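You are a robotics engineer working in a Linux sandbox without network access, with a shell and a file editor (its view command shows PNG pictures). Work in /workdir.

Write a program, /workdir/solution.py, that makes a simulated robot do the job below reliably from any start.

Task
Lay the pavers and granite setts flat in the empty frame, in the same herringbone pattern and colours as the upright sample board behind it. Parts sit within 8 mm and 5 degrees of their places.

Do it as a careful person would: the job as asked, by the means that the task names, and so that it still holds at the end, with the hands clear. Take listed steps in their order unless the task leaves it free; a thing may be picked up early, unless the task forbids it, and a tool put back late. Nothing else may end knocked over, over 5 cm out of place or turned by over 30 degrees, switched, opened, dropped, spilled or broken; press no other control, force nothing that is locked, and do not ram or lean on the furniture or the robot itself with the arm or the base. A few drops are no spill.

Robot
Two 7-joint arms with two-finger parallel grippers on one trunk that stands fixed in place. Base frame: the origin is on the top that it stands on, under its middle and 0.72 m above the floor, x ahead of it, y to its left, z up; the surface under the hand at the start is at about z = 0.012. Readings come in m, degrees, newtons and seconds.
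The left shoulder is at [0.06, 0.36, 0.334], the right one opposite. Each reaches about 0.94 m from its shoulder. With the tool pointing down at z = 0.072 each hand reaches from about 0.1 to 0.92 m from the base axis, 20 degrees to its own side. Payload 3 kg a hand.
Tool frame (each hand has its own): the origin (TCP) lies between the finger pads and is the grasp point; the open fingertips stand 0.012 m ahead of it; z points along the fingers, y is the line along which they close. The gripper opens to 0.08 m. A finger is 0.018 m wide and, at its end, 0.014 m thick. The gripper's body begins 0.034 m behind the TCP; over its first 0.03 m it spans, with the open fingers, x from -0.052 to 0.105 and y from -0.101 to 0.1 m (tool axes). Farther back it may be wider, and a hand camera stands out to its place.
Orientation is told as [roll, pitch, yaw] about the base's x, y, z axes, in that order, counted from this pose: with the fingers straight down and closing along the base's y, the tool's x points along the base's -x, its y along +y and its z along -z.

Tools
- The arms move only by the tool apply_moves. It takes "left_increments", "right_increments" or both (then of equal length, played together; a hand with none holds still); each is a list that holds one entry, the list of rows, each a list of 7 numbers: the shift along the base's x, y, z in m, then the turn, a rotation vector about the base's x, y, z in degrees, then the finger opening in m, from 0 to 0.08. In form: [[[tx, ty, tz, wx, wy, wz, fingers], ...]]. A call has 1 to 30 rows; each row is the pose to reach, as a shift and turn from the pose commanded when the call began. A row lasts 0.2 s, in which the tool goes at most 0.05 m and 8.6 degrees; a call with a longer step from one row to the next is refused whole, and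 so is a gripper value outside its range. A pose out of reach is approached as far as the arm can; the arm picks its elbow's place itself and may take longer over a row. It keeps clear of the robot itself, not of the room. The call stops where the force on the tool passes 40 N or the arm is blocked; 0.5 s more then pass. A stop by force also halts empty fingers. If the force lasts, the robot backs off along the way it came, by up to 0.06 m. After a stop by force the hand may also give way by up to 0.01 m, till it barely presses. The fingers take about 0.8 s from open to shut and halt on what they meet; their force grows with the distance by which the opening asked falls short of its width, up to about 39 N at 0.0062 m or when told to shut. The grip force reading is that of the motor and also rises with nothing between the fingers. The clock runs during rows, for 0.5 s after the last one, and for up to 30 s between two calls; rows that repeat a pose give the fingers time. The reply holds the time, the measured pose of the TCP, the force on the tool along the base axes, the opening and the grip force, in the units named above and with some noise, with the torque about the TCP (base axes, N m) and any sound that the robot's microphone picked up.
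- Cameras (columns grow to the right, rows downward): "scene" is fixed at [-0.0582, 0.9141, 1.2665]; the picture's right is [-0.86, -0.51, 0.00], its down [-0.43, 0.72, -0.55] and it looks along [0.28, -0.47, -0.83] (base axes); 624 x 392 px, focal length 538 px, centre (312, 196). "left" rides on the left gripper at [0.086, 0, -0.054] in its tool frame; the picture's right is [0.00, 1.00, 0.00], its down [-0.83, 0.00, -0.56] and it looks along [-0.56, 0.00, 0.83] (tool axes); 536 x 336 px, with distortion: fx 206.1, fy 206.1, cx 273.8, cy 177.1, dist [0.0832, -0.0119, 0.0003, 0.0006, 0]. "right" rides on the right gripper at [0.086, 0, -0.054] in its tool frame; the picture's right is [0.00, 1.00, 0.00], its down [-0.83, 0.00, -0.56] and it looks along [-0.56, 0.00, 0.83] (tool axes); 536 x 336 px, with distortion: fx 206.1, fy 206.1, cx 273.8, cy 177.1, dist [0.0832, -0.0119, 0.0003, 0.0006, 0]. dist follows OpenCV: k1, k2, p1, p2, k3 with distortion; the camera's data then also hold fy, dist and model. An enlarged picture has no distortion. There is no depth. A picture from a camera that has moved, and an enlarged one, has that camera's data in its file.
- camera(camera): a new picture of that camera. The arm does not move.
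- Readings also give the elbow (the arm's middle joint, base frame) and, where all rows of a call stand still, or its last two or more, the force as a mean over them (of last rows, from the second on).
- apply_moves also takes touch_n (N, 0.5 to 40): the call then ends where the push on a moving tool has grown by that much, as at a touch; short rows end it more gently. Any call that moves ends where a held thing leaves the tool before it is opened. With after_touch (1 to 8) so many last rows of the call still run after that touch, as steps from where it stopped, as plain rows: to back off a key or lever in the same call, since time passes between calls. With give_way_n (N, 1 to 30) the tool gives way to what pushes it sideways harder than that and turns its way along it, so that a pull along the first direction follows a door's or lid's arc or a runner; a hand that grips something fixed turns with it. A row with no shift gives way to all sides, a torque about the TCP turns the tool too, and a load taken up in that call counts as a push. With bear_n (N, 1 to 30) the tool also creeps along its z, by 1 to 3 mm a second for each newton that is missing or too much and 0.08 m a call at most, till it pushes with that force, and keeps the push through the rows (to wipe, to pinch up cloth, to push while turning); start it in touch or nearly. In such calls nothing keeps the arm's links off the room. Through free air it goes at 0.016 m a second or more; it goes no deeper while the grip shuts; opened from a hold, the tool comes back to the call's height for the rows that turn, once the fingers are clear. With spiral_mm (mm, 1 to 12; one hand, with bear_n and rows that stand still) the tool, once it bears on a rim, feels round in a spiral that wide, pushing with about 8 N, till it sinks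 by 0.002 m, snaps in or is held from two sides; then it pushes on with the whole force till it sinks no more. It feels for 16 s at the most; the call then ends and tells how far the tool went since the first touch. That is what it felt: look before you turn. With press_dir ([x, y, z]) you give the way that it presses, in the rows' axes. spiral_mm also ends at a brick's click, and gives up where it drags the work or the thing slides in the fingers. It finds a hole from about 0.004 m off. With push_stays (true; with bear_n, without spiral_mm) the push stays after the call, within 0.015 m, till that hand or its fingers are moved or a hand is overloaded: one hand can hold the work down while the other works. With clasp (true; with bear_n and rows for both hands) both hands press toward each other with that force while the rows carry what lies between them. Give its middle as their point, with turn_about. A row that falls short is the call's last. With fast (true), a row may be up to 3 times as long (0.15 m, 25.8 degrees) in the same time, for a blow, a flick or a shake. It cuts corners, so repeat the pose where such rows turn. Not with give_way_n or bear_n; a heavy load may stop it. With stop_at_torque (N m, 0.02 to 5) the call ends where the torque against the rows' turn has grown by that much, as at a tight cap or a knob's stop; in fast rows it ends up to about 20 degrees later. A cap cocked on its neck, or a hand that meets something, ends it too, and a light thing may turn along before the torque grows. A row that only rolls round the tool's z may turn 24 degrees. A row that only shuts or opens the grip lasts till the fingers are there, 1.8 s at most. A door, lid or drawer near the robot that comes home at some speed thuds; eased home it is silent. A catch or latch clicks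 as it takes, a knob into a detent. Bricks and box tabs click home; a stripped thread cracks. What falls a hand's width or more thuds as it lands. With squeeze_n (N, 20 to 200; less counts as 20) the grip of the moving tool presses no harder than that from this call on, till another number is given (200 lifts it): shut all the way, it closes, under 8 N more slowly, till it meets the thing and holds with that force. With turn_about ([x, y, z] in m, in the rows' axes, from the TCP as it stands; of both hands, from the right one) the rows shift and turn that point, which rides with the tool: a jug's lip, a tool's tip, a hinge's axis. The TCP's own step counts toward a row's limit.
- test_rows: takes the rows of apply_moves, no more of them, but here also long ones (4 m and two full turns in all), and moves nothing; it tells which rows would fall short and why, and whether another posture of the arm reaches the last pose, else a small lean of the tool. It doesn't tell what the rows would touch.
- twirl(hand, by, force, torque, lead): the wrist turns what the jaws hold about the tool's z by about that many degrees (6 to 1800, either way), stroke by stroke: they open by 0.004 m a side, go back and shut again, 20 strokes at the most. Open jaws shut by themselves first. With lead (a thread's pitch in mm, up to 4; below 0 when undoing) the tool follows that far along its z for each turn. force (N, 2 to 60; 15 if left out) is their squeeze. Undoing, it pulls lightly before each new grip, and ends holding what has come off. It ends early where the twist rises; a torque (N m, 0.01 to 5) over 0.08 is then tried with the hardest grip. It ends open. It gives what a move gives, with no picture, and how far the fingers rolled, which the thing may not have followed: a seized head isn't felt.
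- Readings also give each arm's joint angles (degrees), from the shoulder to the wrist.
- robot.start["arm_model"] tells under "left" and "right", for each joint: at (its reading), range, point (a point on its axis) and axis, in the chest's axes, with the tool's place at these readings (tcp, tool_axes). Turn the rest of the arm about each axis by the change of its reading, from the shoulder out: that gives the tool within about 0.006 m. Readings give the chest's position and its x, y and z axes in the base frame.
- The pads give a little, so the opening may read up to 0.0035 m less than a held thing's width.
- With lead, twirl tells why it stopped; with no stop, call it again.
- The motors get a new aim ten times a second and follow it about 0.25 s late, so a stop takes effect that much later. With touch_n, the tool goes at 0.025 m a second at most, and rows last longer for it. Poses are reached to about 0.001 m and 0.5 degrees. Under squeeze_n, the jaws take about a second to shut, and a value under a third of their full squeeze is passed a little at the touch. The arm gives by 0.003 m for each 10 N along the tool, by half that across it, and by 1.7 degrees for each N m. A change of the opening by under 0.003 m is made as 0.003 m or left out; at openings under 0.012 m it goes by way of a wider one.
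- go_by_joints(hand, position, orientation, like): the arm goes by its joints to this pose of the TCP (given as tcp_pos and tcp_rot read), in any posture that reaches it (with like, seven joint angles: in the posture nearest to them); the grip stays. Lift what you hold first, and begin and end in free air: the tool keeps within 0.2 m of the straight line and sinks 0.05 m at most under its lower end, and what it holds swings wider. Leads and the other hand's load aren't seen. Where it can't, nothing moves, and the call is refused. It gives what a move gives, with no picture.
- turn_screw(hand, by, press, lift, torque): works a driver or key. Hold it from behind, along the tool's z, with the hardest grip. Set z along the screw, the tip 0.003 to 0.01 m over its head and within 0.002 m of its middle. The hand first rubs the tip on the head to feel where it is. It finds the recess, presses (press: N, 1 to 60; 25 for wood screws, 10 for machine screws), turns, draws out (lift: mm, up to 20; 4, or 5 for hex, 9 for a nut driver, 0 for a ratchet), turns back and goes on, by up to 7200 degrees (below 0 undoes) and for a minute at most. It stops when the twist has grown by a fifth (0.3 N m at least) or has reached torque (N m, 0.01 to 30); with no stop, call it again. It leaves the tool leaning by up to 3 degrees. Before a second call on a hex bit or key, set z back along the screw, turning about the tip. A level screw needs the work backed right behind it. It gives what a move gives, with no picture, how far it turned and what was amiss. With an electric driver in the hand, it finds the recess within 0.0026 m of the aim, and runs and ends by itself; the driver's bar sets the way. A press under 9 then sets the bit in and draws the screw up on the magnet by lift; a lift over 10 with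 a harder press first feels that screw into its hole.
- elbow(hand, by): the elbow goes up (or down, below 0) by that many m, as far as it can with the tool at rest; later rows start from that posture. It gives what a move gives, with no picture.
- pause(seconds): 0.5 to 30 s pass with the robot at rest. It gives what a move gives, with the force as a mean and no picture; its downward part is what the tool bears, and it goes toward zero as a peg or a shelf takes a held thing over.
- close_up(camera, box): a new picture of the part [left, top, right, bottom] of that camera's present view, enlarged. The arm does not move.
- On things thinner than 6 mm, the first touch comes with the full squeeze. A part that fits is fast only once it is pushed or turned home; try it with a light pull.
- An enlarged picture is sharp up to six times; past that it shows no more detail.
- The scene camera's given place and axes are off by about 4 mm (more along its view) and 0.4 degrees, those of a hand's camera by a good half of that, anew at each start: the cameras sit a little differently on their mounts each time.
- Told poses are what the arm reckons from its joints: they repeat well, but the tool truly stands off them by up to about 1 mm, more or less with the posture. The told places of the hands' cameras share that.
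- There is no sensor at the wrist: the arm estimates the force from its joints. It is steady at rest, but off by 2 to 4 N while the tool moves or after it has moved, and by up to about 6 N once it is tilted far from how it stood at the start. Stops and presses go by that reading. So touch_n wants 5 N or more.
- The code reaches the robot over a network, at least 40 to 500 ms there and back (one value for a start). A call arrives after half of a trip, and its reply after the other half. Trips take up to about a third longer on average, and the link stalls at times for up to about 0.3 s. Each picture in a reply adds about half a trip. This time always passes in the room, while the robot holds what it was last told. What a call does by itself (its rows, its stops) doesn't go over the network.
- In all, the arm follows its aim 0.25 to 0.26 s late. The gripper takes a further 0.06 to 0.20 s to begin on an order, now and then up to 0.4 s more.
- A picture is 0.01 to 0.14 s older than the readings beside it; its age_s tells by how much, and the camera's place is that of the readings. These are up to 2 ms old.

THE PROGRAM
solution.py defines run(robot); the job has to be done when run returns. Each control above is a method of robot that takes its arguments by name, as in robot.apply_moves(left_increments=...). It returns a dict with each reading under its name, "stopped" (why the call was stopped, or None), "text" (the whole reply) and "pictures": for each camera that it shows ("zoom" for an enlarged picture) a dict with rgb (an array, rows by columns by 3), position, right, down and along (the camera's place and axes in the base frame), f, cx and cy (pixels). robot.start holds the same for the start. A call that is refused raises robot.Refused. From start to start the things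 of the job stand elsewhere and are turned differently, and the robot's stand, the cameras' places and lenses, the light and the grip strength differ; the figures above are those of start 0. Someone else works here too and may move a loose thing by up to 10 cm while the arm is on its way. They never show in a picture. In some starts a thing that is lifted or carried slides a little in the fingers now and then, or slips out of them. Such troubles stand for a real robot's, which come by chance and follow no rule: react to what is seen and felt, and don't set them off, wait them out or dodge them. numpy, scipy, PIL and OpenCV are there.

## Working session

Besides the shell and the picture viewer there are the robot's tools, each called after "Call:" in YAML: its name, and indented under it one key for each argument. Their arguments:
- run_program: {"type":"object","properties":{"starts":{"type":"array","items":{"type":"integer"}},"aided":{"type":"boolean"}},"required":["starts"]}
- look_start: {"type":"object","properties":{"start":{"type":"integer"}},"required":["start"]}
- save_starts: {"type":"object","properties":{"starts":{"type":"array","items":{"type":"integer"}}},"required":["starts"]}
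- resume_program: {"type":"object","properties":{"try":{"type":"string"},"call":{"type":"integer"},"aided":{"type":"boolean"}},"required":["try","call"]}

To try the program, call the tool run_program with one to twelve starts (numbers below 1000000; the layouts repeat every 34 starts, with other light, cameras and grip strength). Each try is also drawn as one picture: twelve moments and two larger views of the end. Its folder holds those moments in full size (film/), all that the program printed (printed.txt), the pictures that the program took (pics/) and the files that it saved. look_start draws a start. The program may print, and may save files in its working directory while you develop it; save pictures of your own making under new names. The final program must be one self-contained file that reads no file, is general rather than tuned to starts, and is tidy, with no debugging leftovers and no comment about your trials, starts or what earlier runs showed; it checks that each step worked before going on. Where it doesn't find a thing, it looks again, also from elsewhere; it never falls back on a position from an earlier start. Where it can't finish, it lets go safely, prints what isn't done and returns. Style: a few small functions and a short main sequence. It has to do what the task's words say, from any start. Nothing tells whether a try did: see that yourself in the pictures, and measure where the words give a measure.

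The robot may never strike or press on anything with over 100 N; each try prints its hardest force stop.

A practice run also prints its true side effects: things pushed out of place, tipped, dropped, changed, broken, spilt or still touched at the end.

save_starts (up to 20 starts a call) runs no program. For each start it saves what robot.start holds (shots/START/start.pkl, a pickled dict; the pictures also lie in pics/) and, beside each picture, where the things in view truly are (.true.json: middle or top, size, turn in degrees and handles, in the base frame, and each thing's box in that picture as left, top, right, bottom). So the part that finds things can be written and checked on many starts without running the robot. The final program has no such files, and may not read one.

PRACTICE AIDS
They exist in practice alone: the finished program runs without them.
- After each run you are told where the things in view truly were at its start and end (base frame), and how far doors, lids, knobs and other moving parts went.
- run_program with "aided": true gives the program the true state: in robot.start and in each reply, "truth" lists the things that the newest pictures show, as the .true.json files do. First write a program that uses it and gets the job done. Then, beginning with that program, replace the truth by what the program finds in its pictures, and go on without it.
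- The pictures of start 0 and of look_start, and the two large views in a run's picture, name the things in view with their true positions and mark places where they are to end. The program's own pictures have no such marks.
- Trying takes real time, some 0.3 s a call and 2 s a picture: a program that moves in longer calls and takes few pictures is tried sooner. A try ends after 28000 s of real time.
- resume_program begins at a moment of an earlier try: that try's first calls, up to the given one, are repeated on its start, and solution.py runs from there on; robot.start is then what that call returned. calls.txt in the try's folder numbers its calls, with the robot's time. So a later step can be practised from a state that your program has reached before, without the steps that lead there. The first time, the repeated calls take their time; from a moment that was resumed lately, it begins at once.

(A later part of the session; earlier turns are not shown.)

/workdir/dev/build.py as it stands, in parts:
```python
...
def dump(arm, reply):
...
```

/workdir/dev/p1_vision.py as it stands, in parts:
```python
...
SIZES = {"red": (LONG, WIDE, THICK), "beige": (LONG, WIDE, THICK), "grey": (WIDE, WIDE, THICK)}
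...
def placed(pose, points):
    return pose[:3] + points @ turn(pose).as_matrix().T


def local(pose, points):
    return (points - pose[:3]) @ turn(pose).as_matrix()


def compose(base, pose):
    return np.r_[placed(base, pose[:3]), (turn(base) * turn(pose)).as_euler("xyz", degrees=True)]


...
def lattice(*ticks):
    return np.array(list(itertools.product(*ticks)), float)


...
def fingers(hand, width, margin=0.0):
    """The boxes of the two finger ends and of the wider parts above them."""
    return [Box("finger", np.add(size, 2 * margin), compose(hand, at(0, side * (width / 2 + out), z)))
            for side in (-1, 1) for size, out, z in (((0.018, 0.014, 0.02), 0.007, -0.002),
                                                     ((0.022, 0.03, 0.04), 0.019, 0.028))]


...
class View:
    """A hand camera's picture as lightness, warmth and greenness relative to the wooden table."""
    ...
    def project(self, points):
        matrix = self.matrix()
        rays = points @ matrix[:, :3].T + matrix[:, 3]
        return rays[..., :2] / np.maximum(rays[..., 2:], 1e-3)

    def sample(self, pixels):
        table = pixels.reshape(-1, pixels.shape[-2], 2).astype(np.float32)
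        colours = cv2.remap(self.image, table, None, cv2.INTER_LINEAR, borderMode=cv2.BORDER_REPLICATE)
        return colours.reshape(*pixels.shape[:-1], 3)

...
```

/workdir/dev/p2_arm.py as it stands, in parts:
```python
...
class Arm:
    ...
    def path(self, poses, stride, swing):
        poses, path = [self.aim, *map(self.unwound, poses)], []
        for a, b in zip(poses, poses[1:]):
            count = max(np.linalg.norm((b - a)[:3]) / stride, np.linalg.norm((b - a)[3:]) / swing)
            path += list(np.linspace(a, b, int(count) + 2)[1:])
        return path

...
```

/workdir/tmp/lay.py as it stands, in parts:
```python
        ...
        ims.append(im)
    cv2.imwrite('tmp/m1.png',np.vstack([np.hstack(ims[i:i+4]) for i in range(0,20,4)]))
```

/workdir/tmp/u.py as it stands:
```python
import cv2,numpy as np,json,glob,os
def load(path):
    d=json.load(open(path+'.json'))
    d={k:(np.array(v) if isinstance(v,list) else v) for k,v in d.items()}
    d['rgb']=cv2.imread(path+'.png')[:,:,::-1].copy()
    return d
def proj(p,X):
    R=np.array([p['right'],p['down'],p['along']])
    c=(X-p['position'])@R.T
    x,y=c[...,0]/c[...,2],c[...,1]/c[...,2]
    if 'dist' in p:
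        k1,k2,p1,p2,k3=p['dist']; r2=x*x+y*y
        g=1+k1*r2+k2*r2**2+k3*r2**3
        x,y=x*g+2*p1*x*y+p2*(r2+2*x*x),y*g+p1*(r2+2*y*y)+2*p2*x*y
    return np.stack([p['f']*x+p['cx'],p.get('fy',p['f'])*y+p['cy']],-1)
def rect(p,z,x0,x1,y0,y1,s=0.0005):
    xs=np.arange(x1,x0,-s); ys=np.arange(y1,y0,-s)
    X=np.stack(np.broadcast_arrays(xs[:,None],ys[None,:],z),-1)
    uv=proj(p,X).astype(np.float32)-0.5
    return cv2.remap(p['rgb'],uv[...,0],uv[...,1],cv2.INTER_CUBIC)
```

```bash
cd /workdir && cat > tmp/d.py <<'E'
import pickle,glob,sys,numpy as np
sys.path.insert(0,'/workdir/dev'); sys.path.insert(0,'/workdir/tmp')
from u import load
def dumps(run):
    D=[]
    try: f=open(f'/workdir/runs/{run}/dump.pkl','rb')
    except FileNotFoundError: return D
    while True:
        try: D.append(pickle.load(f))
        except EOFError: break
    for d,p in zip(D,sorted(glob.glob(f'/workdir/runs/{run}/pics/*zoom.png'))): d['path']=p[:-4]
    return D
E
cat > tmp/s1.py <<'E'
from d import *
from p1_vision import *
np.set_printoptions(precision=1,suppress=True,linewidth=200)
for run in ['008_start0']+[f'009_start{i}' for i in range(2,13)]:
    D=dumps(run)
    for i,d in enumerate(D):
        if d['by']=='sense_held' and D[i-1]['by']=='take':
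            c=compose(d['pose'],d['in_hand'])
            t=[t for t in d['truth'] if 'tilt' in t and np.linalg.norm(np.array(t['centre'])-c[:3])<0.03]
            if t: t=t[0]; print(run,i,d['kind'],local(c,np.array(t['centre']))*1e3,t['tilt'],round(d['width']*1e3,1), np.round(d['in_hand'][[0,4]],3))
            else: print(run,i,d['kind'],'-')
E
python3 tmp/s1.py; grep -h "SLIP" runs/009*/log.txt | cut -c1-200
```

```text
009_start2 17 grey -
009_start2 21 beige [-0.5  0.3  0.5] 0 49.6 [0. 0.]
009_start2 26 beige [ 0.4 -0.2  0.2] 0 49.6 [0. 0.]
009_start2 35 beige [ 0.3 -0.3 -0. ] 0 49.6 [0. 0.]
009_start2 47 beige [-0.7  0.   0.3] 0 49.6 [0. 0.]
009_start3 18 grey [-0.  -0.1  0.3] 0 49.4 [0. 0.]
009_start3 22 beige [ 0.9  0.1 -3.5] 1 49.7 [0. 0.]
009_start3 29 beige [ 1.6 -0.4  0.7] 0 49.7 [0. 0.]
009_start3 35 grey [-0.1  0.2  0.6] 0 49.4 [0. 0.]
009_start3 41 beige [ 1.2 -0.3 -0.3] 0 49.7 [0. 0.]
009_start3 48 grey [ 0.8 -0.   0.1] 0 49.4 [0. 0.]
009_start3 54 grey [ 0.6 -0.1  0.1] 0 49.4 [0. 0.]
009_start3 60 beige [-0.3  0.2  0.8] 0 49.7 [0. 0.]
009_start3 66 beige [ 0.3 -0.5 -0.3] 0 49.7 [0. 0.]
009_start4 17 grey [-1.9  0.6  0.4] 0 49.4 [0. 0.]
009_start4 21 beige [-0.8  0.2  0.4] 0 49.7 [0. 0.]
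009_start4 25 beige [-1.1 -0.2  0.4] 0 49.9 [0. 0.]
009_start4 31 beige [-0.1  0.5  0.1] 0 49.7 [0. 0.]
009_start4 37 beige [ 0.2 -0.2  1. ] 0 49.9 [0. 0.]
009_start4 43 grey [ 0.8 -0.4  0.9] 0 49.7 [0. 0.]
009_start4 49 beige [-1.3 -0.4  0.5] 1 49.9 [0. 0.]
009_start5 17 grey -
009_start5 22 beige [-0.   0.9 -0.2] 0 49.7 [0. 0.]
009_start5 26 beige [ 0.4  0.6 -0.1] 0 49.7 [0. 0.]
009_start5 33 beige [-0.  -0.1  0.5] 0 49.7 [-0.  0.]
009_start5 39 beige [-0.6 -0.3  0.3] 0 49.7 [0. 0.]
009_start5 51 beige [-0.4 -0.   1.1] 2 49.7 [0. 0.]
009_start5 57 grey [ 0.5 -0.7  0.8] 0 49.7 [0. 0.]
009_start5 67 grey [-0.9  0.3  0.5] 0 49.7 [0. 0.]
009_start6 17 grey [ 0.1 -0.3 -0.6] 0 49.5 [0. 0.]
009_start6 21 beige [ 0.9  0.  -0.1] 0 49.7 [0. 0.]
009_start6 27 beige [ 0.4 -0.2  0.8] 0 49.7 [0. 0.]
009_start6 33 grey -
009_start6 39 grey [ 0.9 -0.4  0.3] 0 49.7 [0. 0.]
009_start6 45 grey [0.4 0.2 0.4] 0 49.5 [0. 0.]
009_start6 51 grey [2.  1.  0.3] 0 49.5 [0. 0.]
009_start6 57 grey [0.5 0.2 1. ] 0 49.7 [0. 0.]
009_start6 63 red [-0.6  0.1 -0.1] 0 49.5 [0. 0.]
009_start6 69 red [-18.    1.4  -6.8] 14 49.7 [0. 0.]
009_start6 75 beige [0.9 0.1 0.2] 0 49.5 [0. 0.]
009_start6 87 beige [ 0.7 -0.6 -1. ] 2 49.7 [0. 0.]
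009_start7 21 grey [ 0.3  0.1 -0.2] 0 49.4 [0. 0.]
009_start7 25 beige [ 0.  -0.3 -0.2] 0 49.7 [0. 0.]
009_start7 31 beige [ 0.2 -0.5  1.4] 1 49.9 [0. 0.]
009_start7 37 grey [ 0.7 -0.  -0.2] 0 49.4 [0. 0.]
009_start7 43 grey [-0.8  0.5 -0.4] 0 49.4 [0. 0.]
009_start7 49 grey [-2.3 -0.8 -3.2] 0 49.4 [0. 0.]
009_start7 55 beige [ 0.1 -0.1 -1.4] 0 49.7 [0. 0.]
009_start7 61 grey -
009_start7 67 grey [-0.   0.  -0.2] 0 49.4 [0. 0.]
009_start9 21 grey [ 1.3 -0.1 -0.3] 0 49.3 [0. 0.]
009_start9 25 beige [-0.2 -0.7 -0. ] 0 49.6 [0. 0.]
009_start9 36 beige [ 1.3 -0.2  0.2] 0 49.6 [0. 0.]
009_start9 40 grey [ 1.4 -0.5 -0.5] 0 49.3 [0. 0.]
009_start9 48 red [ 0.3  0.1 -0.2] 0 49.6 [0. 0.]
009_start9 56 red [ 1.5 -0.1  0.4] 0 49.6 [-0.  0.]
009_start9 60 red [ 0.7 -0.4  0.1] 0 49.6 [0. 0.]
009_start9 66 red [ 3.4 -0.   0.3] 13 49.6 [0. 0.]
009_start9 72 red [-0.6 -0.5 -0.4] 0 49.6 [0. 0.]
009_start9 84 red [-0.4 -0.2  0.3] 0 49.6 [0. 0.]
009_start9 90 grey -
009_start9 96 beige [ 0.1 -1.1 -0.4] 0 49.6 [0. 0.]
009_start9 102 grey [0.5 0.2 0.4] 0 49.6 [0. 0.]
009_start10 17 grey [-0.4 -0.5  0.1] 0 49.5 [0. 0.]
009_start10 26 beige [-0.3 -0.1 -0.3] 0 49.5 [0. 0.]
009_start10 32 beige [-1.1 -0.1  1.2] 0 49.8 [0. 0.]
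009_start10 36 grey [-1.4 -0.3  0.4] 0 49.5 [0. 0.]
009_start10 40 grey [-1.   0.3  0.4] 0 49.5 [0. 0.]
009_start10 44 grey [-0.7  0.1  1.1] 0 49.5 [0. 0.]
009_start10 48 red [-0.9 -0.2  0. ] 0 49.8 [0. 0.]
009_start10 55 red [-0.7 -0.2  0.8] 0 49.8 [0. 0.]
009_start10 61 grey [-0.4  0.2  0.3] 0 49.5 [0. 0.]
009_start10 68 grey [-0.8  0.2  0.1] 0 49.5 [0. 0.]
009_start10 75 grey -
009_start10 82 grey [-0.7  0.4  0.1] 0 49.5 [  0. -15.]
009_start11 17 grey [-0.3  0.2  0.1] 0 49.4 [0. 0.]
009_start11 23 beige [ 0.2 -0.3 -4.4] 0 49.4 [0. 0.]
009_start11 29 beige -
009_start11 38 beige [ 0.5  0.  -0.4] 0 49.8 [0. 0.]
009_start11 44 grey [-0.8  0.1 -0.5] 0 49.7 [0. 0.]
009_start11 50 red [-1.2 -0.2  1.2] 2 49.8 [0. 0.]
009_start11 55 beige [-0.3  0.6  0.1] 1 49.7 [0. 0.]
009_start11 67 beige [-0.1 -0.1 -0. ] 0 49.7 [ -0. -15.]
009_start12 17 grey [ 0.9 -0.   0.7] 0 49.5 [0. 0.]
009_start12 21 beige [-0.3 -0.9  0.2] 0 49.7 [0. 0.]
009_start12 25 beige [-0.2 -0.7 -0.2] 0 49.7 [0. 0.]
009_start12 29 grey [ 1.7 -0.6  0.1] 0 49.5 [0. 0.]
009_start12 33 red [ 2.1 -0.4 -0.9] 0 49.7 [0. 0.]
009_start12 37 red [ 1.6  0.4 -0.1] 0 49.7 [0. 0.]
009_start12 41 red [-0.5 -0.2 -0.1] 0 49.7 [0. 0.]
009_start12 46 red [ 1.3  0.4 -0.2] 0 49.7 [0. 0.]
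009_start12 54 red [-0.5 -0.3  0.9] 0 49.9 [0. 0.]
SLIPPED [0.4639 0.1537 0.0984 0.1 -1.8 0.1]
SLIPTRUTH [('beige paver', [0.466, 0.154, 0.027], 3.0, 0)]
SLIPTRUTH [('beige paver', [0.466, 0.154, 0.027], 3.0, 0)]
SLIPPED [0.5034 0.2065 0.0942 0.1 -0.1 0]
SLIPTRUTH []
SLIPTRUTH []
SLIPPED [0.5035 0.206 0.0942 -0.1 0 0.1]
SLIPTRUTH [('granite sett', [0.502, 0.207, 0.027], 180.0, 0), ('beige paver', [0.466, 0.157, 0.027], 0.0, 0), ('beige paver', [0.474, 0.155, 0.057], 0.0, 0), ('granite sett', [0.497, 0.106, 0.027], -1
SLIPTRUTH [('granite sett', [0.502, 0.207, 0.027], 180.0, 0), ('beige paver', [0.466, 0.157, 0.027], 0.0, 0), ('beige paver', [0.474, 0.155, 0.057], 0.0, 0), ('granite sett', [0.497, 0.106, 0.027], -1
SLIPPED [0.3732 0.1159 0.095 0.1 -0.1 16.1]
SLIPTRUTH [('red paver', [0.45, 0.068, 0.027], -90.0, 0), ('granite sett', [0.372, 0.128, 0.057], -154.0, 0)]
SLIPTRUTH [('red paver', [0.45, 0.068, 0.027], -90.0, 0), ('granite sett', [0.372, 0.128, 0.057], -154.0, 0)]
SLIPPED [0.4436 0.2062 0.083 0.1 33.3 0.3]
SLIPTRUTH [('beige paver', [0.422, 0.202, 0.027], -4.0, 0)]
SLIPTRUTH [('beige paver', [0.422, 0.202, 0.027], -4.0, 0)]
SLIPPED [0.5036 0.156 0.094 0 0 -0.1]
SLIPTRUTH [('beige paver', [0.488, 0.106, 0.035], -1.0, 9), ('beige paver', [0.493, 0.235, 0.025], 0.0, 90), ('beige paver', [0.46, 0.066, 0.037], -1.0, 90), ('beige paver', [0.485, 0.276, 0.015], 0.0
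SLIPTRUTH [('beige paver', [0.488, 0.106, 0.035], -1.0, 9), ('beige paver', [0.493, 0.235, 0.025], 0.0, 90), ('beige paver', [0.46, 0.066, 0.037], -1.0, 90), ('beige paver', [0.485, 0.276, 0.015], 0.0
SLIPPED [0.4493 0.1738 0.0947 -0.1 0.3 20.1]
SLIPTRUTH [('granite sett', [0.433, 0.154, 0.027], -144.0, 0)]
SLIPTRUTH [('granite sett', [0.433, 0.154, 0.027], -144.0, 0)]
SLIPPED [0.5028 0.2073 0.0948 0 0.2 0.3]
SLIPTRUTH []
SLIPTRUTH []
SLIPPED [0.4783 0.1552 0.0944 -0.1 -0.2 0.5]
SLIPTRUTH []
SLIPTRUTH []
SLIPPED [0.5016 0.0255 0.0945 -0.1 0.2 -90.3]
SLIPTRUTH []
SLIPTRUTH []
SLIPPED [0.4251 0.2067 0.0941 0.2 -0.1 -0.5]
SLIPTRUTH [('beige paver', [0.475, 0.157, 0.027], 0.0, 0), ('beige paver', [0.425, 0.207, 0.027], 180.0, 0), ('granite sett', [0.502, 0.107, 0.027], 90.0, 0), ('red paver', [0.398, 0.125, 0.027], 91.0
SLIPTRUTH [('beige paver', [0.475, 0.157, 0.027], 0.0, 0), ('beige paver', [0.425, 0.207, 0.027], 180.0, 0), ('granite sett', [0.502, 0.107, 0.027], 90.0, 0), ('red paver', [0.398, 0.125, 0.027], 91.0
```

```bash
cd /workdir && for s in 2 3 4 5 6 7 9 10 11 12; do echo == $s; grep -n -B3 -A1 "left the tool" runs/009_start$s/log.txt | cut -c1-200 | head -12; done 2>&1 | head -120
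```

```text
== 2
== 3
141-  lower [-3.5 1.167] [-1.5 -1.5] 0.001
142-  right to [0.4315 0.2062 0.0799 0.0112 9.401 0.1018] 0 err [-0.002 0.4177 -0.5607 0.1888 -0.2008 -0.1018] w 0.0497 [-0.5, 1.5, -2.9] None 168.6
143-  right to [0.435 0.205 0.0459 0.0112 9.401 0.1018] 0 err [-5.002 1.384 16.54 0.1888 -0.2008 -0.1018] w 0.0497 [-0.4, 1.8, -1.6] stopped in row 8 (right hand): the force on the tool changed by as 
144:  right to [0.43 0.2064 0.0929 0.2 9.2 0] 0 err [-0.1 -0.3 -0.1935 -0.2 0.3 -0.1] w 0.0273 [0.5, -0.3, -0.9] stopped in row 2 (right hand): the held thing left the tool; the commanded pose is now 
145-  picture 24
== 4
== 5
445-  right to [0.2717 0.0369 0.0515 0 0 30.91] 0.060000000000000005 err [-0.4628 -0.3067 -0.6 -0.2 0 -0.114] w 0.0598 [0.5, 0.4, -0.3] None 449.7
446-  right to [0.2717 0.0369 0.0345 0 0 30.91] 0.060000000000000005 err [0.0372 -0.0067 0.1 -0.2 0 -0.114] w 0.0598 [-0.6, -0.5, -0.9] None 451.9
447-  right to [0.2717 0.0369 0.0345 0 0 30.91] 0 err [-0.1628 -0.1067 0 -0.1 0 -0.114] w 0.0497 [-0.4, -1.1, -0.6] None 453.6
448:  right to [0.2717 0.0369 0.0945 0 0 30.91] 0 err [-0.6628 0.3933 -0.4 0.1 -0.3 -0.114] w 0.0274 [0.0, 0.3, -0.6] stopped in row 3 (right hand): the held thing left the tool; the commanded pose is
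449-  right to [0.5032 0.1562 0.0945 0 0 -0.0264] 0 err [0.4231 -0.1578 -0.5 0 0 -0.0736] w 0.0 [-1.5, -0.8, -2.5] None 457.7
== 6
== 7
96-  right to [0.2443 0.0847 0.0345 0 0 78.37] 0.060000000000000005 err [-0.2605 0.1339 0.1 0 0 -0.0736] w 0.06 [0.3, -0.9, 1.8] None 102.3
97-  right to [0.2443 0.0847 0.0345 0 0 78.37] 0 err [-0.2605 -0.1661 -0.1 -0.1 0 -0.0736] w 0.0494 [0.3, -1.8, 2.1] None 104.1
98-  right to [0.2443 0.0847 0.0945 0 0 78.37] 0 err [-0.0605 -0.4661 -0.2 -0.1 0 -0.0736] w 0.0494 [-0.1, -1.5, -3.7] None 105.5
99:  right to [0.5033 0.2056 0.0945 0 0 -0.0176] 0 err [-54.01 -31.78 0.2 -0.1 0.3 20.12] w 0.007 [-0.4, -1.7, -0.6] stopped in row 13 (right hand): the held thing left the tool; the commanded pose is
100-SLIPPED [0.4493 0.1738 0.0947 -0.1 0.3 20.1]
== 9
85-  left to [0.2296 -0.0929 0.0515 0 0 -29.61] 0.060000000000000005 err [0.5014 -0.0565 0 -0.1 -0.1 0.0059] w 0.06 [-0.1, 0.4, -1.1] None 84.2
86-  left to [0.2296 -0.0929 0.0345 0 0 -29.61] 0.060000000000000005 err [0.2014 0.2435 -0.2 -0.1 -0.1 -0.0941] w 0.06 [0.3, 0.6, 0.5] None 86.2
87-  left to [0.2296 -0.0929 0.0345 0 0 -29.61] 0 err [0.1014 0.2435 -0.1 -0.3 -0.1 -0.0941] w 0.0496 [0.4, 0.3, 0.3] None 87.9
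88:  left to [0.2296 -0.0929 0.0945 0 0 -29.61] 0 err [-0.0986 0.2435 -0.7 -0.1 0.1 -0.0941] w 0.0316 [0.1, -0.3, -0.6] stopped in row 3 (left hand): the held thing left the tool; the commanded pose i
89-  left to [0.5027 0.207 0.0945 0 0 0.4581] 0 err [0.1455 0.3473 0.3 0 0.2 -0.1581] w 0.0 [-0.9, 0.4, -0.8] None 92.5
--
180-  right to [0.5392 -0.2757 0.0515 0 0 -3.232] 0.060000000000000005 err [0.2943 0.0759 -0.1 0.2 0.1 0.1315] w 0.06 [-2.9, 0.2, 1.3] None 179.7
181-  right to [0.5392 -0.2757 0.0345 0 0 -3.232] 0.060000000000000005 err [-0.4057 -0.2241 -0.1 0.2 0.1 0.1315] w 0.06 [-2.9, 1.2, -0.2] None 181.7
182-  right to [0.5392 -0.2757 0.0345 0 0 -3.232] 0 err [-0.6057 -0.1241 0 0 0 0.1315] w 0.0496 [-3.9, 0.2, -0.7] None 183.1
183:  right to [0.5392 -0.2757 0.0945 0 0 -3.232] 0 err [-0.2057 0.2759 0.3 0 0 0.1315] w 0.0244 [-2.2, 1.1, -1.9] stopped in row 3 (right hand): the held thing left the tool; the commanded pose is no
184-  right to [0.4786 0.1553 0.0945 0 0 0.5601] 0 err [-0.3394 -0.0541 -0.1 -0.1 -0.2 -0.0601] w 0.0 [-3.2, -0.1, 0.1] None 188.0
--
== 10
== 11
168-  right to [0.558 -0.4058 0.0345 0 0 -18.14] 0.060000000000000005 err [-0.2434 0.0455 0.1 0.3 -0.1 -0.0644] w 0.0605 [-0.9, 1.0, 2.4] None 166.9
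169-  right to [0.558 -0.4058 0.0345 0 0 -18.14] 0 err [-0.1434 0.1455 0.2 0.2 -0.3 -0.0644] w 0.0496 [-1.0, -0.1, 3.3] None 168.9
170-  right to [0.558 -0.4058 0.0945 0 0 -18.14] 0 err [-0.2434 -0.5545 -0.1 0 -0.1 -0.1644] w 0.0494 [-0.1, 1.0, -3.7] None 170.1
171:  right to [0.4776 0.1543 0.0945 0 0 0.0114] 0 err [0.2287 0.2961 0.7 0.2 0.1 0.1886] w 0.0286 [-1.6, 0.6, -0.8] stopped in row 20 (right hand): the held thing left the tool; the commanded pose is
172-  picture 29
--
200-  left to [0.1486 -0.1482 0.0515 0 0 -45.81] 0.060000000000000005 err [0.2395 1.007 -0.3 -0.2 -0.1 -0.292] w 0.06 [-1.6, 0.5, -0.7] None 205.9
201-  left to [0.1486 -0.1482 0.0345 0 0 -45.81] 0.060000000000000005 err [0.7395 0.5074 0 -0.2 -0.1 -0.292] w 0.06 [-1.3, 0.9, -0.6] None 207.9
202-  left to [0.1486 -0.1482 0.0345 0 0 -45.81] 0 err [0.7395 0.5074 0.1 -0.2 -0.2 -0.292] w 0.0496 [-1.1, 1.7, -0.7] None 209.7
203:  left to [0.1486 -0.1482 0.0945 0 0 -45.81] 0 err [-0.5605 0.8074 0.8 0.2 -0.3 -0.392] w 0.0098 [-0.5, 0.8, -1.7] stopped in row 3 (left hand): the held thing left the tool; the commanded pose is
204-  left to [0.5033 0.2064 0.0945 0 0 0.0417] 0 err [0.0578 0.0694 -0.3 0.1 -0.1 -0.0417] w 0.0 [-1.9, 1.5, -1.0] None 215.2
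--
== 12
338-  right to [0.2216 0.1773 0.0345 0 0 86.17] 0.060000000000000005 err [-0.3799 -0.0293 0 0.2 -0.1 -0.1727] w 0.0596 [1.2, 0.5, 0.6] None 320.4
339-  right to [0.2216 0.1773 0.0345 0 0 86.17] 0 err [-0.5799 -0.0293 0.1 -0.1 -0.1 -0.1727] w 0.0495 [1.2, -0.4, 1.3] None 322.1
340-  right to [0.2216 0.1773 0.0945 0 0 86.17] 0 err [0.2201 -0.1293 0.2 -0.2 -0.1 -0.2727] w 0.0495 [0.8, -0.8, -4.2] None 323.3
341:  right to [0.3479 0.1019 0.0945 0 0 0.034] 0 err [25.35 13.98 0.5 0.1 -0.1 16.07] w 0.0143 [1.6, 1.9, -0.8] stopped in row 14 (right hand): the held thing left the tool; the commanded pose is now
342-SLIPPED [0.3732 0.1159 0.095 0.1 -0.1 16.1]
```

```bash
cd /workdir && cat > tmp/s2.py <<'E'
from d import *
import cv2
sel=[('009_start3',22),('009_start3',29),('009_start9',66),('009_start6',69),('009_start7',49),('009_start11',23)]
ims=[]
for r,i in sel:
    d=dumps(r)[i]; im=cv2.imread(d['path']+'.png'); print(im.shape)
    cv2.putText(im,f'{r} {i}',(10,30),0,1,(0,0,255),2); ims.append(cv2.resize(im,None,fx=800/im.shape[1],fy=800/im.shape[1],interpolation=cv2.INTER_AREA))
cv2.imwrite('tmp/m1.png',np.vstack([np.hstack(ims[i:i+2]) for i in (0,2,4)]))
E
python3 tmp/s2.py
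```

```text
(332, 536, 3)
(332, 536, 3)
(332, 536, 3)
(332, 536, 3)
(332, 536, 3)
(332, 536, 3)
```

View /workdir/tmp/m1.png

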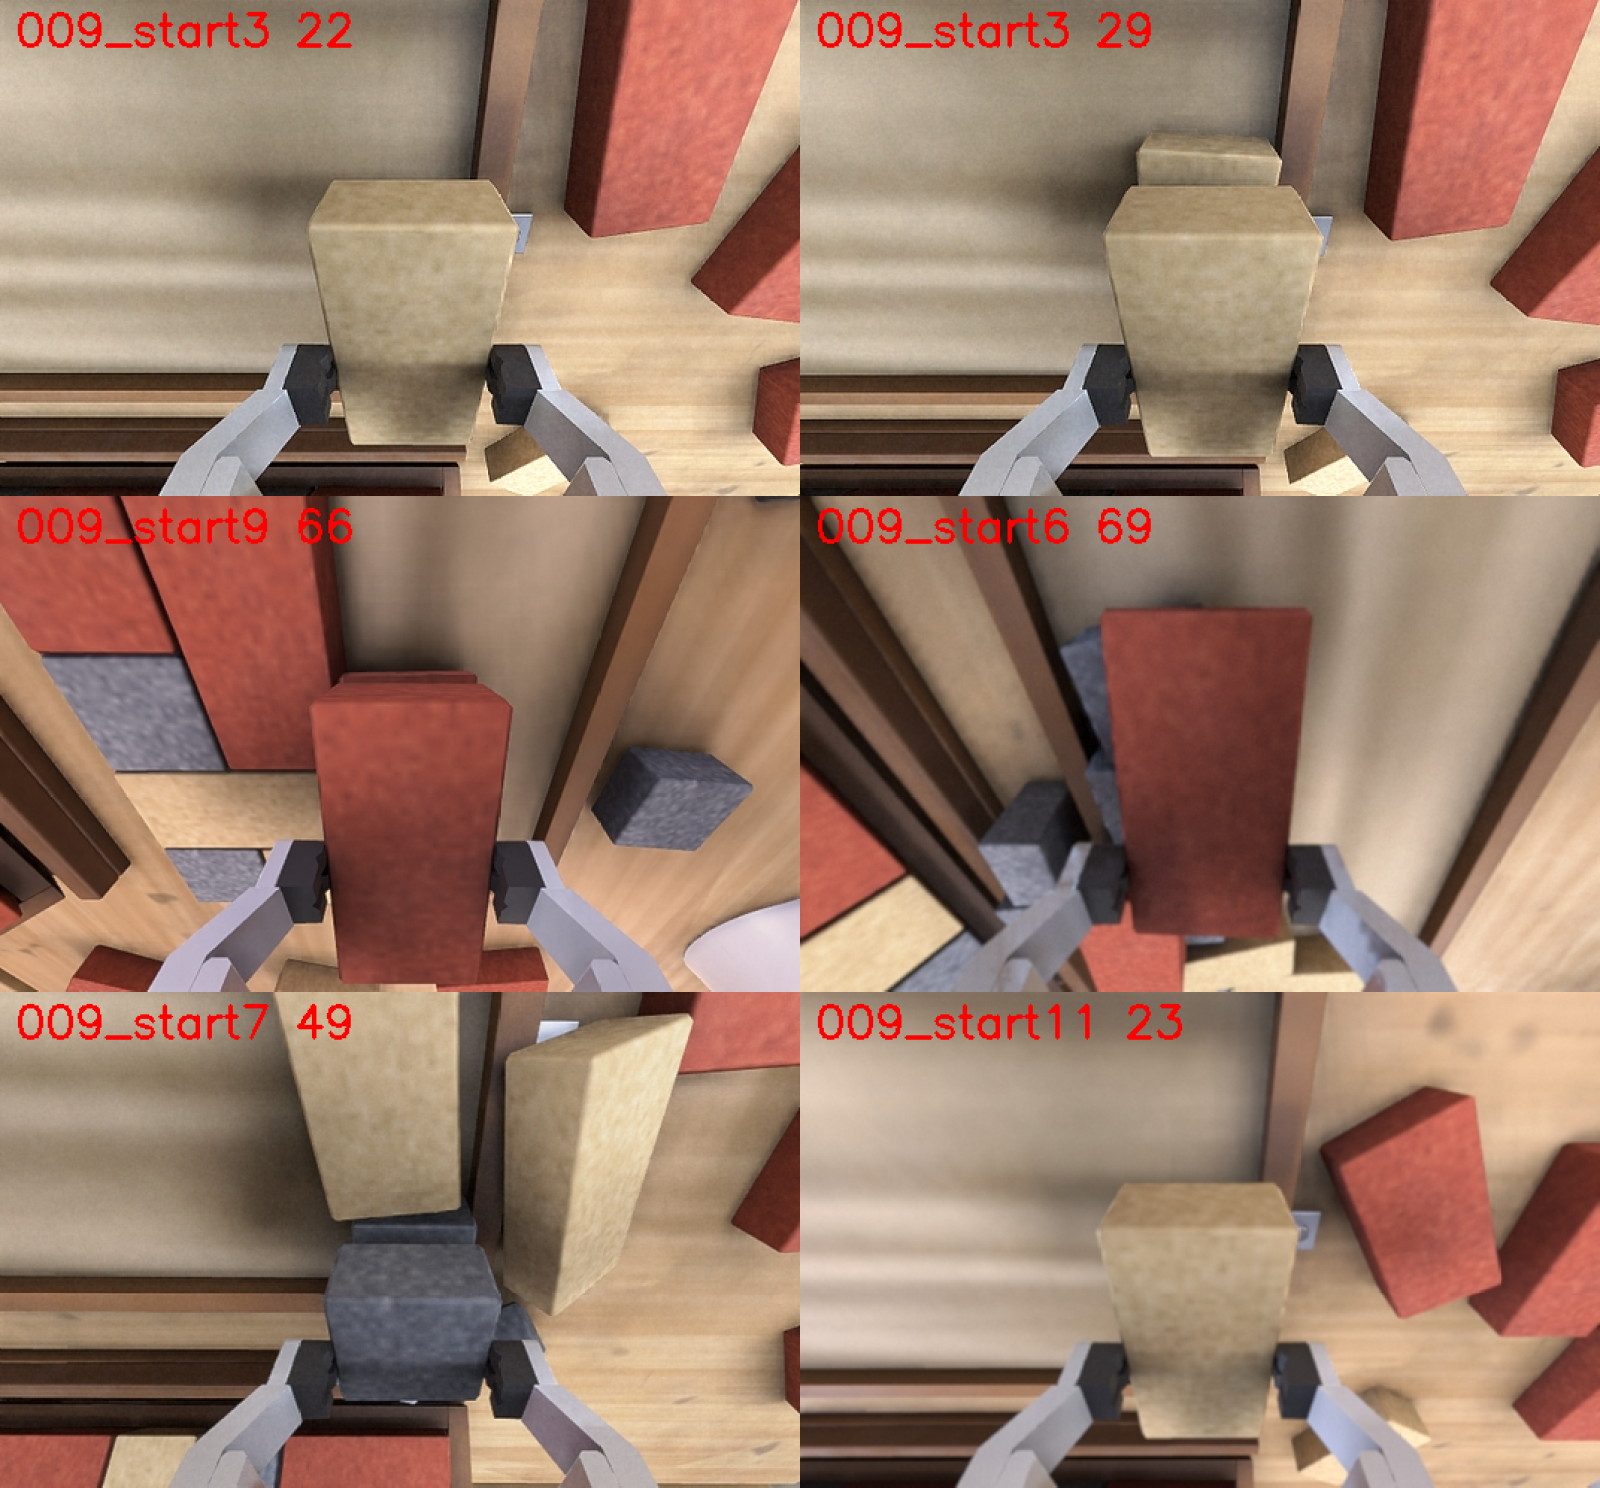

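```bash
cd /workdir
cat > tmp/s3.py <<'E'
from d import *
from p1_vision import *
import time
np.set_printoptions(precision=1,suppress=True,linewidth=200)
def view(d): return View(load(d['path']),d['mount'],fingers(d['pose'],d['width'],0.004))
def grain(v,pose,size,step=0.001):
    xs=np.arange(-size[0]/2+0.003,size[0]/2-0.0029,step); ys=np.arange(-0.02,0.0201,step)
    pts=lattice(xs,ys,[size[2]/2])
    g=v.sample(v.project(placed(pose,pts)))[:,0].reshape(len(xs),len(ys))
    g=cv2.GaussianBlur(g,(0,0),0.8)-cv2.GaussianBlur(g,(0,0),3)
    g=np.tanh(g/ (2*np.median(abs(g))+1e-6))
    g-=g.mean(); return g/np.linalg.norm(g)
for run in [f'009_start{i}' for i in (2,3,4,5,6,7,9,10,11,12)]:
    D=dumps(run)
    for i,d in enumerate(D[:60]):
        if d['by']=='sense_held' and D[i-1]['by']=='take' and D[i+1]['by']=='sense_held' and d['width']>0.04:
            size=SIZES[d['kind']]
            a,b,c=view(D[i-1]),view(d),view(D[i+1])
            ref=grain(b,compose(d['pose'],d['in_hand']),size)
            base=compose(D[i+1]['pose'],d['in_hand'])
            H=lattice(np.arange(-6,6.1,1.5)*1e-3,[0],np.arange(-6,3,1.5)*1e-3,[0],np.arange(-6,7,3),[0])
            s=np.array([(grain(c,compose(base,h),size)*ref).sum() for h in H])
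            far=abs(H[:,0])>0.003
            print(run,i,d['kind'],'best',H[s.argmax()][[0,2,4]]*[1e3,1e3,1],round(s.max(),2),'far',round(s[far].max(),2))
E
time python3 tmp/s3.py
```

```text
009_start2 17 grey best [0. 0. 0.] 0.94 far 0.84
009_start2 21 beige best [0. 0. 0.] 0.88 far 0.75
009_start2 26 beige best [-3.   1.5  0. ] 0.78 far 0.74
009_start2 35 beige best [-1.5  1.5 -6. ] 0.74 far 0.44
009_start2 47 beige best [ 4.5  1.5 -6. ] 0.37 far 0.37
009_start3 18 grey best [0. 0. 0.] 0.9 far 0.83
009_start3 22 beige best [-1.5  0.   0. ] 0.82 far 0.68
009_start3 29 beige best [0. 0. 0.] 0.88 far 0.79
009_start3 35 grey best [0. 0. 0.] 0.9 far 0.82
009_start3 41 beige best [0. 0. 0.] 0.68 far 0.57
009_start3 48 grey best [0. 0. 0.] 0.89 far 0.85
009_start3 54 grey best [0. 0. 0.] 0.9 far 0.83
009_start4 17 grey best [ 1.5 -1.5  0. ] 0.87 far 0.81
009_start4 21 beige best [0. 0. 0.] 0.89 far 0.79
009_start4 25 beige best [-1.5  1.5  0. ] 0.72 far 0.64
009_start4 31 beige best [-1.5  1.5 -6. ] 0.76 far 0.49
009_start4 37 beige best [-3.  0. -6.] 0.41 far 0.38
009_start4 43 grey best [0. 0. 0.] 0.92 far 0.82
009_start4 49 beige best [ 3.   1.5 -3. ] 0.61 far 0.5
009_start5 17 grey best [0. 0. 0.] 0.94 far 0.86
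009_start5 22 beige best [-1.5  1.5  0. ] 0.81 far 0.67
009_start5 26 beige best [-1.5  0.   0. ] 0.66 far 0.61
009_start5 33 beige best [-3.   1.5 -6. ] 0.53 far 0.41
009_start5 39 beige best [ 1.5  1.5 -6. ] 0.42 far 0.38
009_start5 51 beige best [0. 0. 0.] 0.6 far 0.46
009_start5 57 grey best [0. 0. 0.] 0.96 far 0.89
009_start6 17 grey best [-1.5  1.5  0. ] 0.81 far 0.73
009_start6 21 beige best [ 3.  -1.5 -6. ] 0.61 far 0.52
009_start6 27 beige best [0. 0. 0.] 0.79 far 0.69
009_start6 33 grey best [0. 0. 0.] 0.9 far 0.79
009_start6 39 grey best [-1.5  1.5  0. ] 0.86 far 0.8
009_start6 45 grey best [0. 0. 0.] 0.89 far 0.83
009_start6 51 grey best [-1.5  0.   0. ] 0.89 far 0.85
009_start6 57 grey best [0. 0. 0.] 0.95 far 0.88
009_start7 21 grey best [0. 0. 0.] 0.94 far 0.9
009_start7 25 beige best [-1.5  0.   0. ] 0.62 far 0.49
009_start7 31 beige best [-4.5  1.5  6. ] 0.15 far 0.15
009_start7 37 grey best [0. 0. 0.] 0.94 far 0.86
009_start7 43 grey best [0. 0. 0.] 0.7 far 0.64
009_start7 49 grey best [ 3.  0. -6.] 0.48 far 0.47
009_start7 55 beige best [0. 0. 0.] 0.93 far 0.8
009_start9 21 grey best [0. 0. 0.] 0.96 far 0.83
009_start9 25 beige best [0. 0. 0.] 0.95 far 0.87
009_start9 36 beige best [0. 0. 0.] 0.95 far 0.75
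009_start9 40 grey best [0. 0. 0.] 0.94 far 0.82
009_start9 48 red best [-1.5  1.5 -3. ] 0.88 far 0.81
009_start9 56 red best [0. 0. 0.] 0.95 far 0.73
009_start10 17 grey best [ 1.5 -1.5  0. ] 0.92 far 0.81
009_start10 26 beige best [-1.5  1.5  0. ] 0.84 far 0.84
009_start10 32 beige best [0. 0. 0.] 0.95 far 0.8
009_start10 36 grey best [ 1.5 -1.5  0. ] 0.92 far 0.86
009_start10 40 grey best [0. 0. 0.] 0.95 far 0.87
009_start10 44 grey best [0. 0. 0.] 0.94 far 0.87
009_start10 48 red best [0. 0. 0.] 0.82 far 0.75
009_start10 55 red best [-1.5  0.   0. ] 0.83 far 0.73
009_start11 17 grey best [ 1.5 -1.5  0. ] 0.96 far 0.9
009_start11 23 beige best [0. 0. 0.] 0.81 far 0.73
009_start11 38 beige best [-1.5  1.5  0. ] 0.85 far 0.79
009_start11 44 grey best [-1.5  1.5  0. ] 0.91 far 0.85
009_start11 50 red best [-3.   1.5  0. ] 0.77 far 0.75
009_start11 55 beige best [-1.5  0.   0. ] 0.94 far 0.79
009_start12 17 grey best [0. 0. 0.] 0.91 far 0.85
009_start12 21 beige best [0. 0. 0.] 0.89 far 0.75
009_start12 25 beige best [0. 0. 0.] 0.9 far 0.71
009_start12 29 grey best [0. 0. 0.] 0.88 far 0.79
009_start12 33 red best [-1.5  1.5  0. ] 0.76 far 0.64
009_start12 37 red best [0. 0. 0.] 0.78 far 0.63
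009_start12 41 red best [0. 0. 0.] 0.78 far 0.74
009_start12 46 red best [-1.5  1.5  0. ] 0.77 far 0.63
009_start12 54 red best [0. 0. 3.] 0.73 far 0.59
real	0m25.580s
user	0m25.079s
sys	0m0.293s
```

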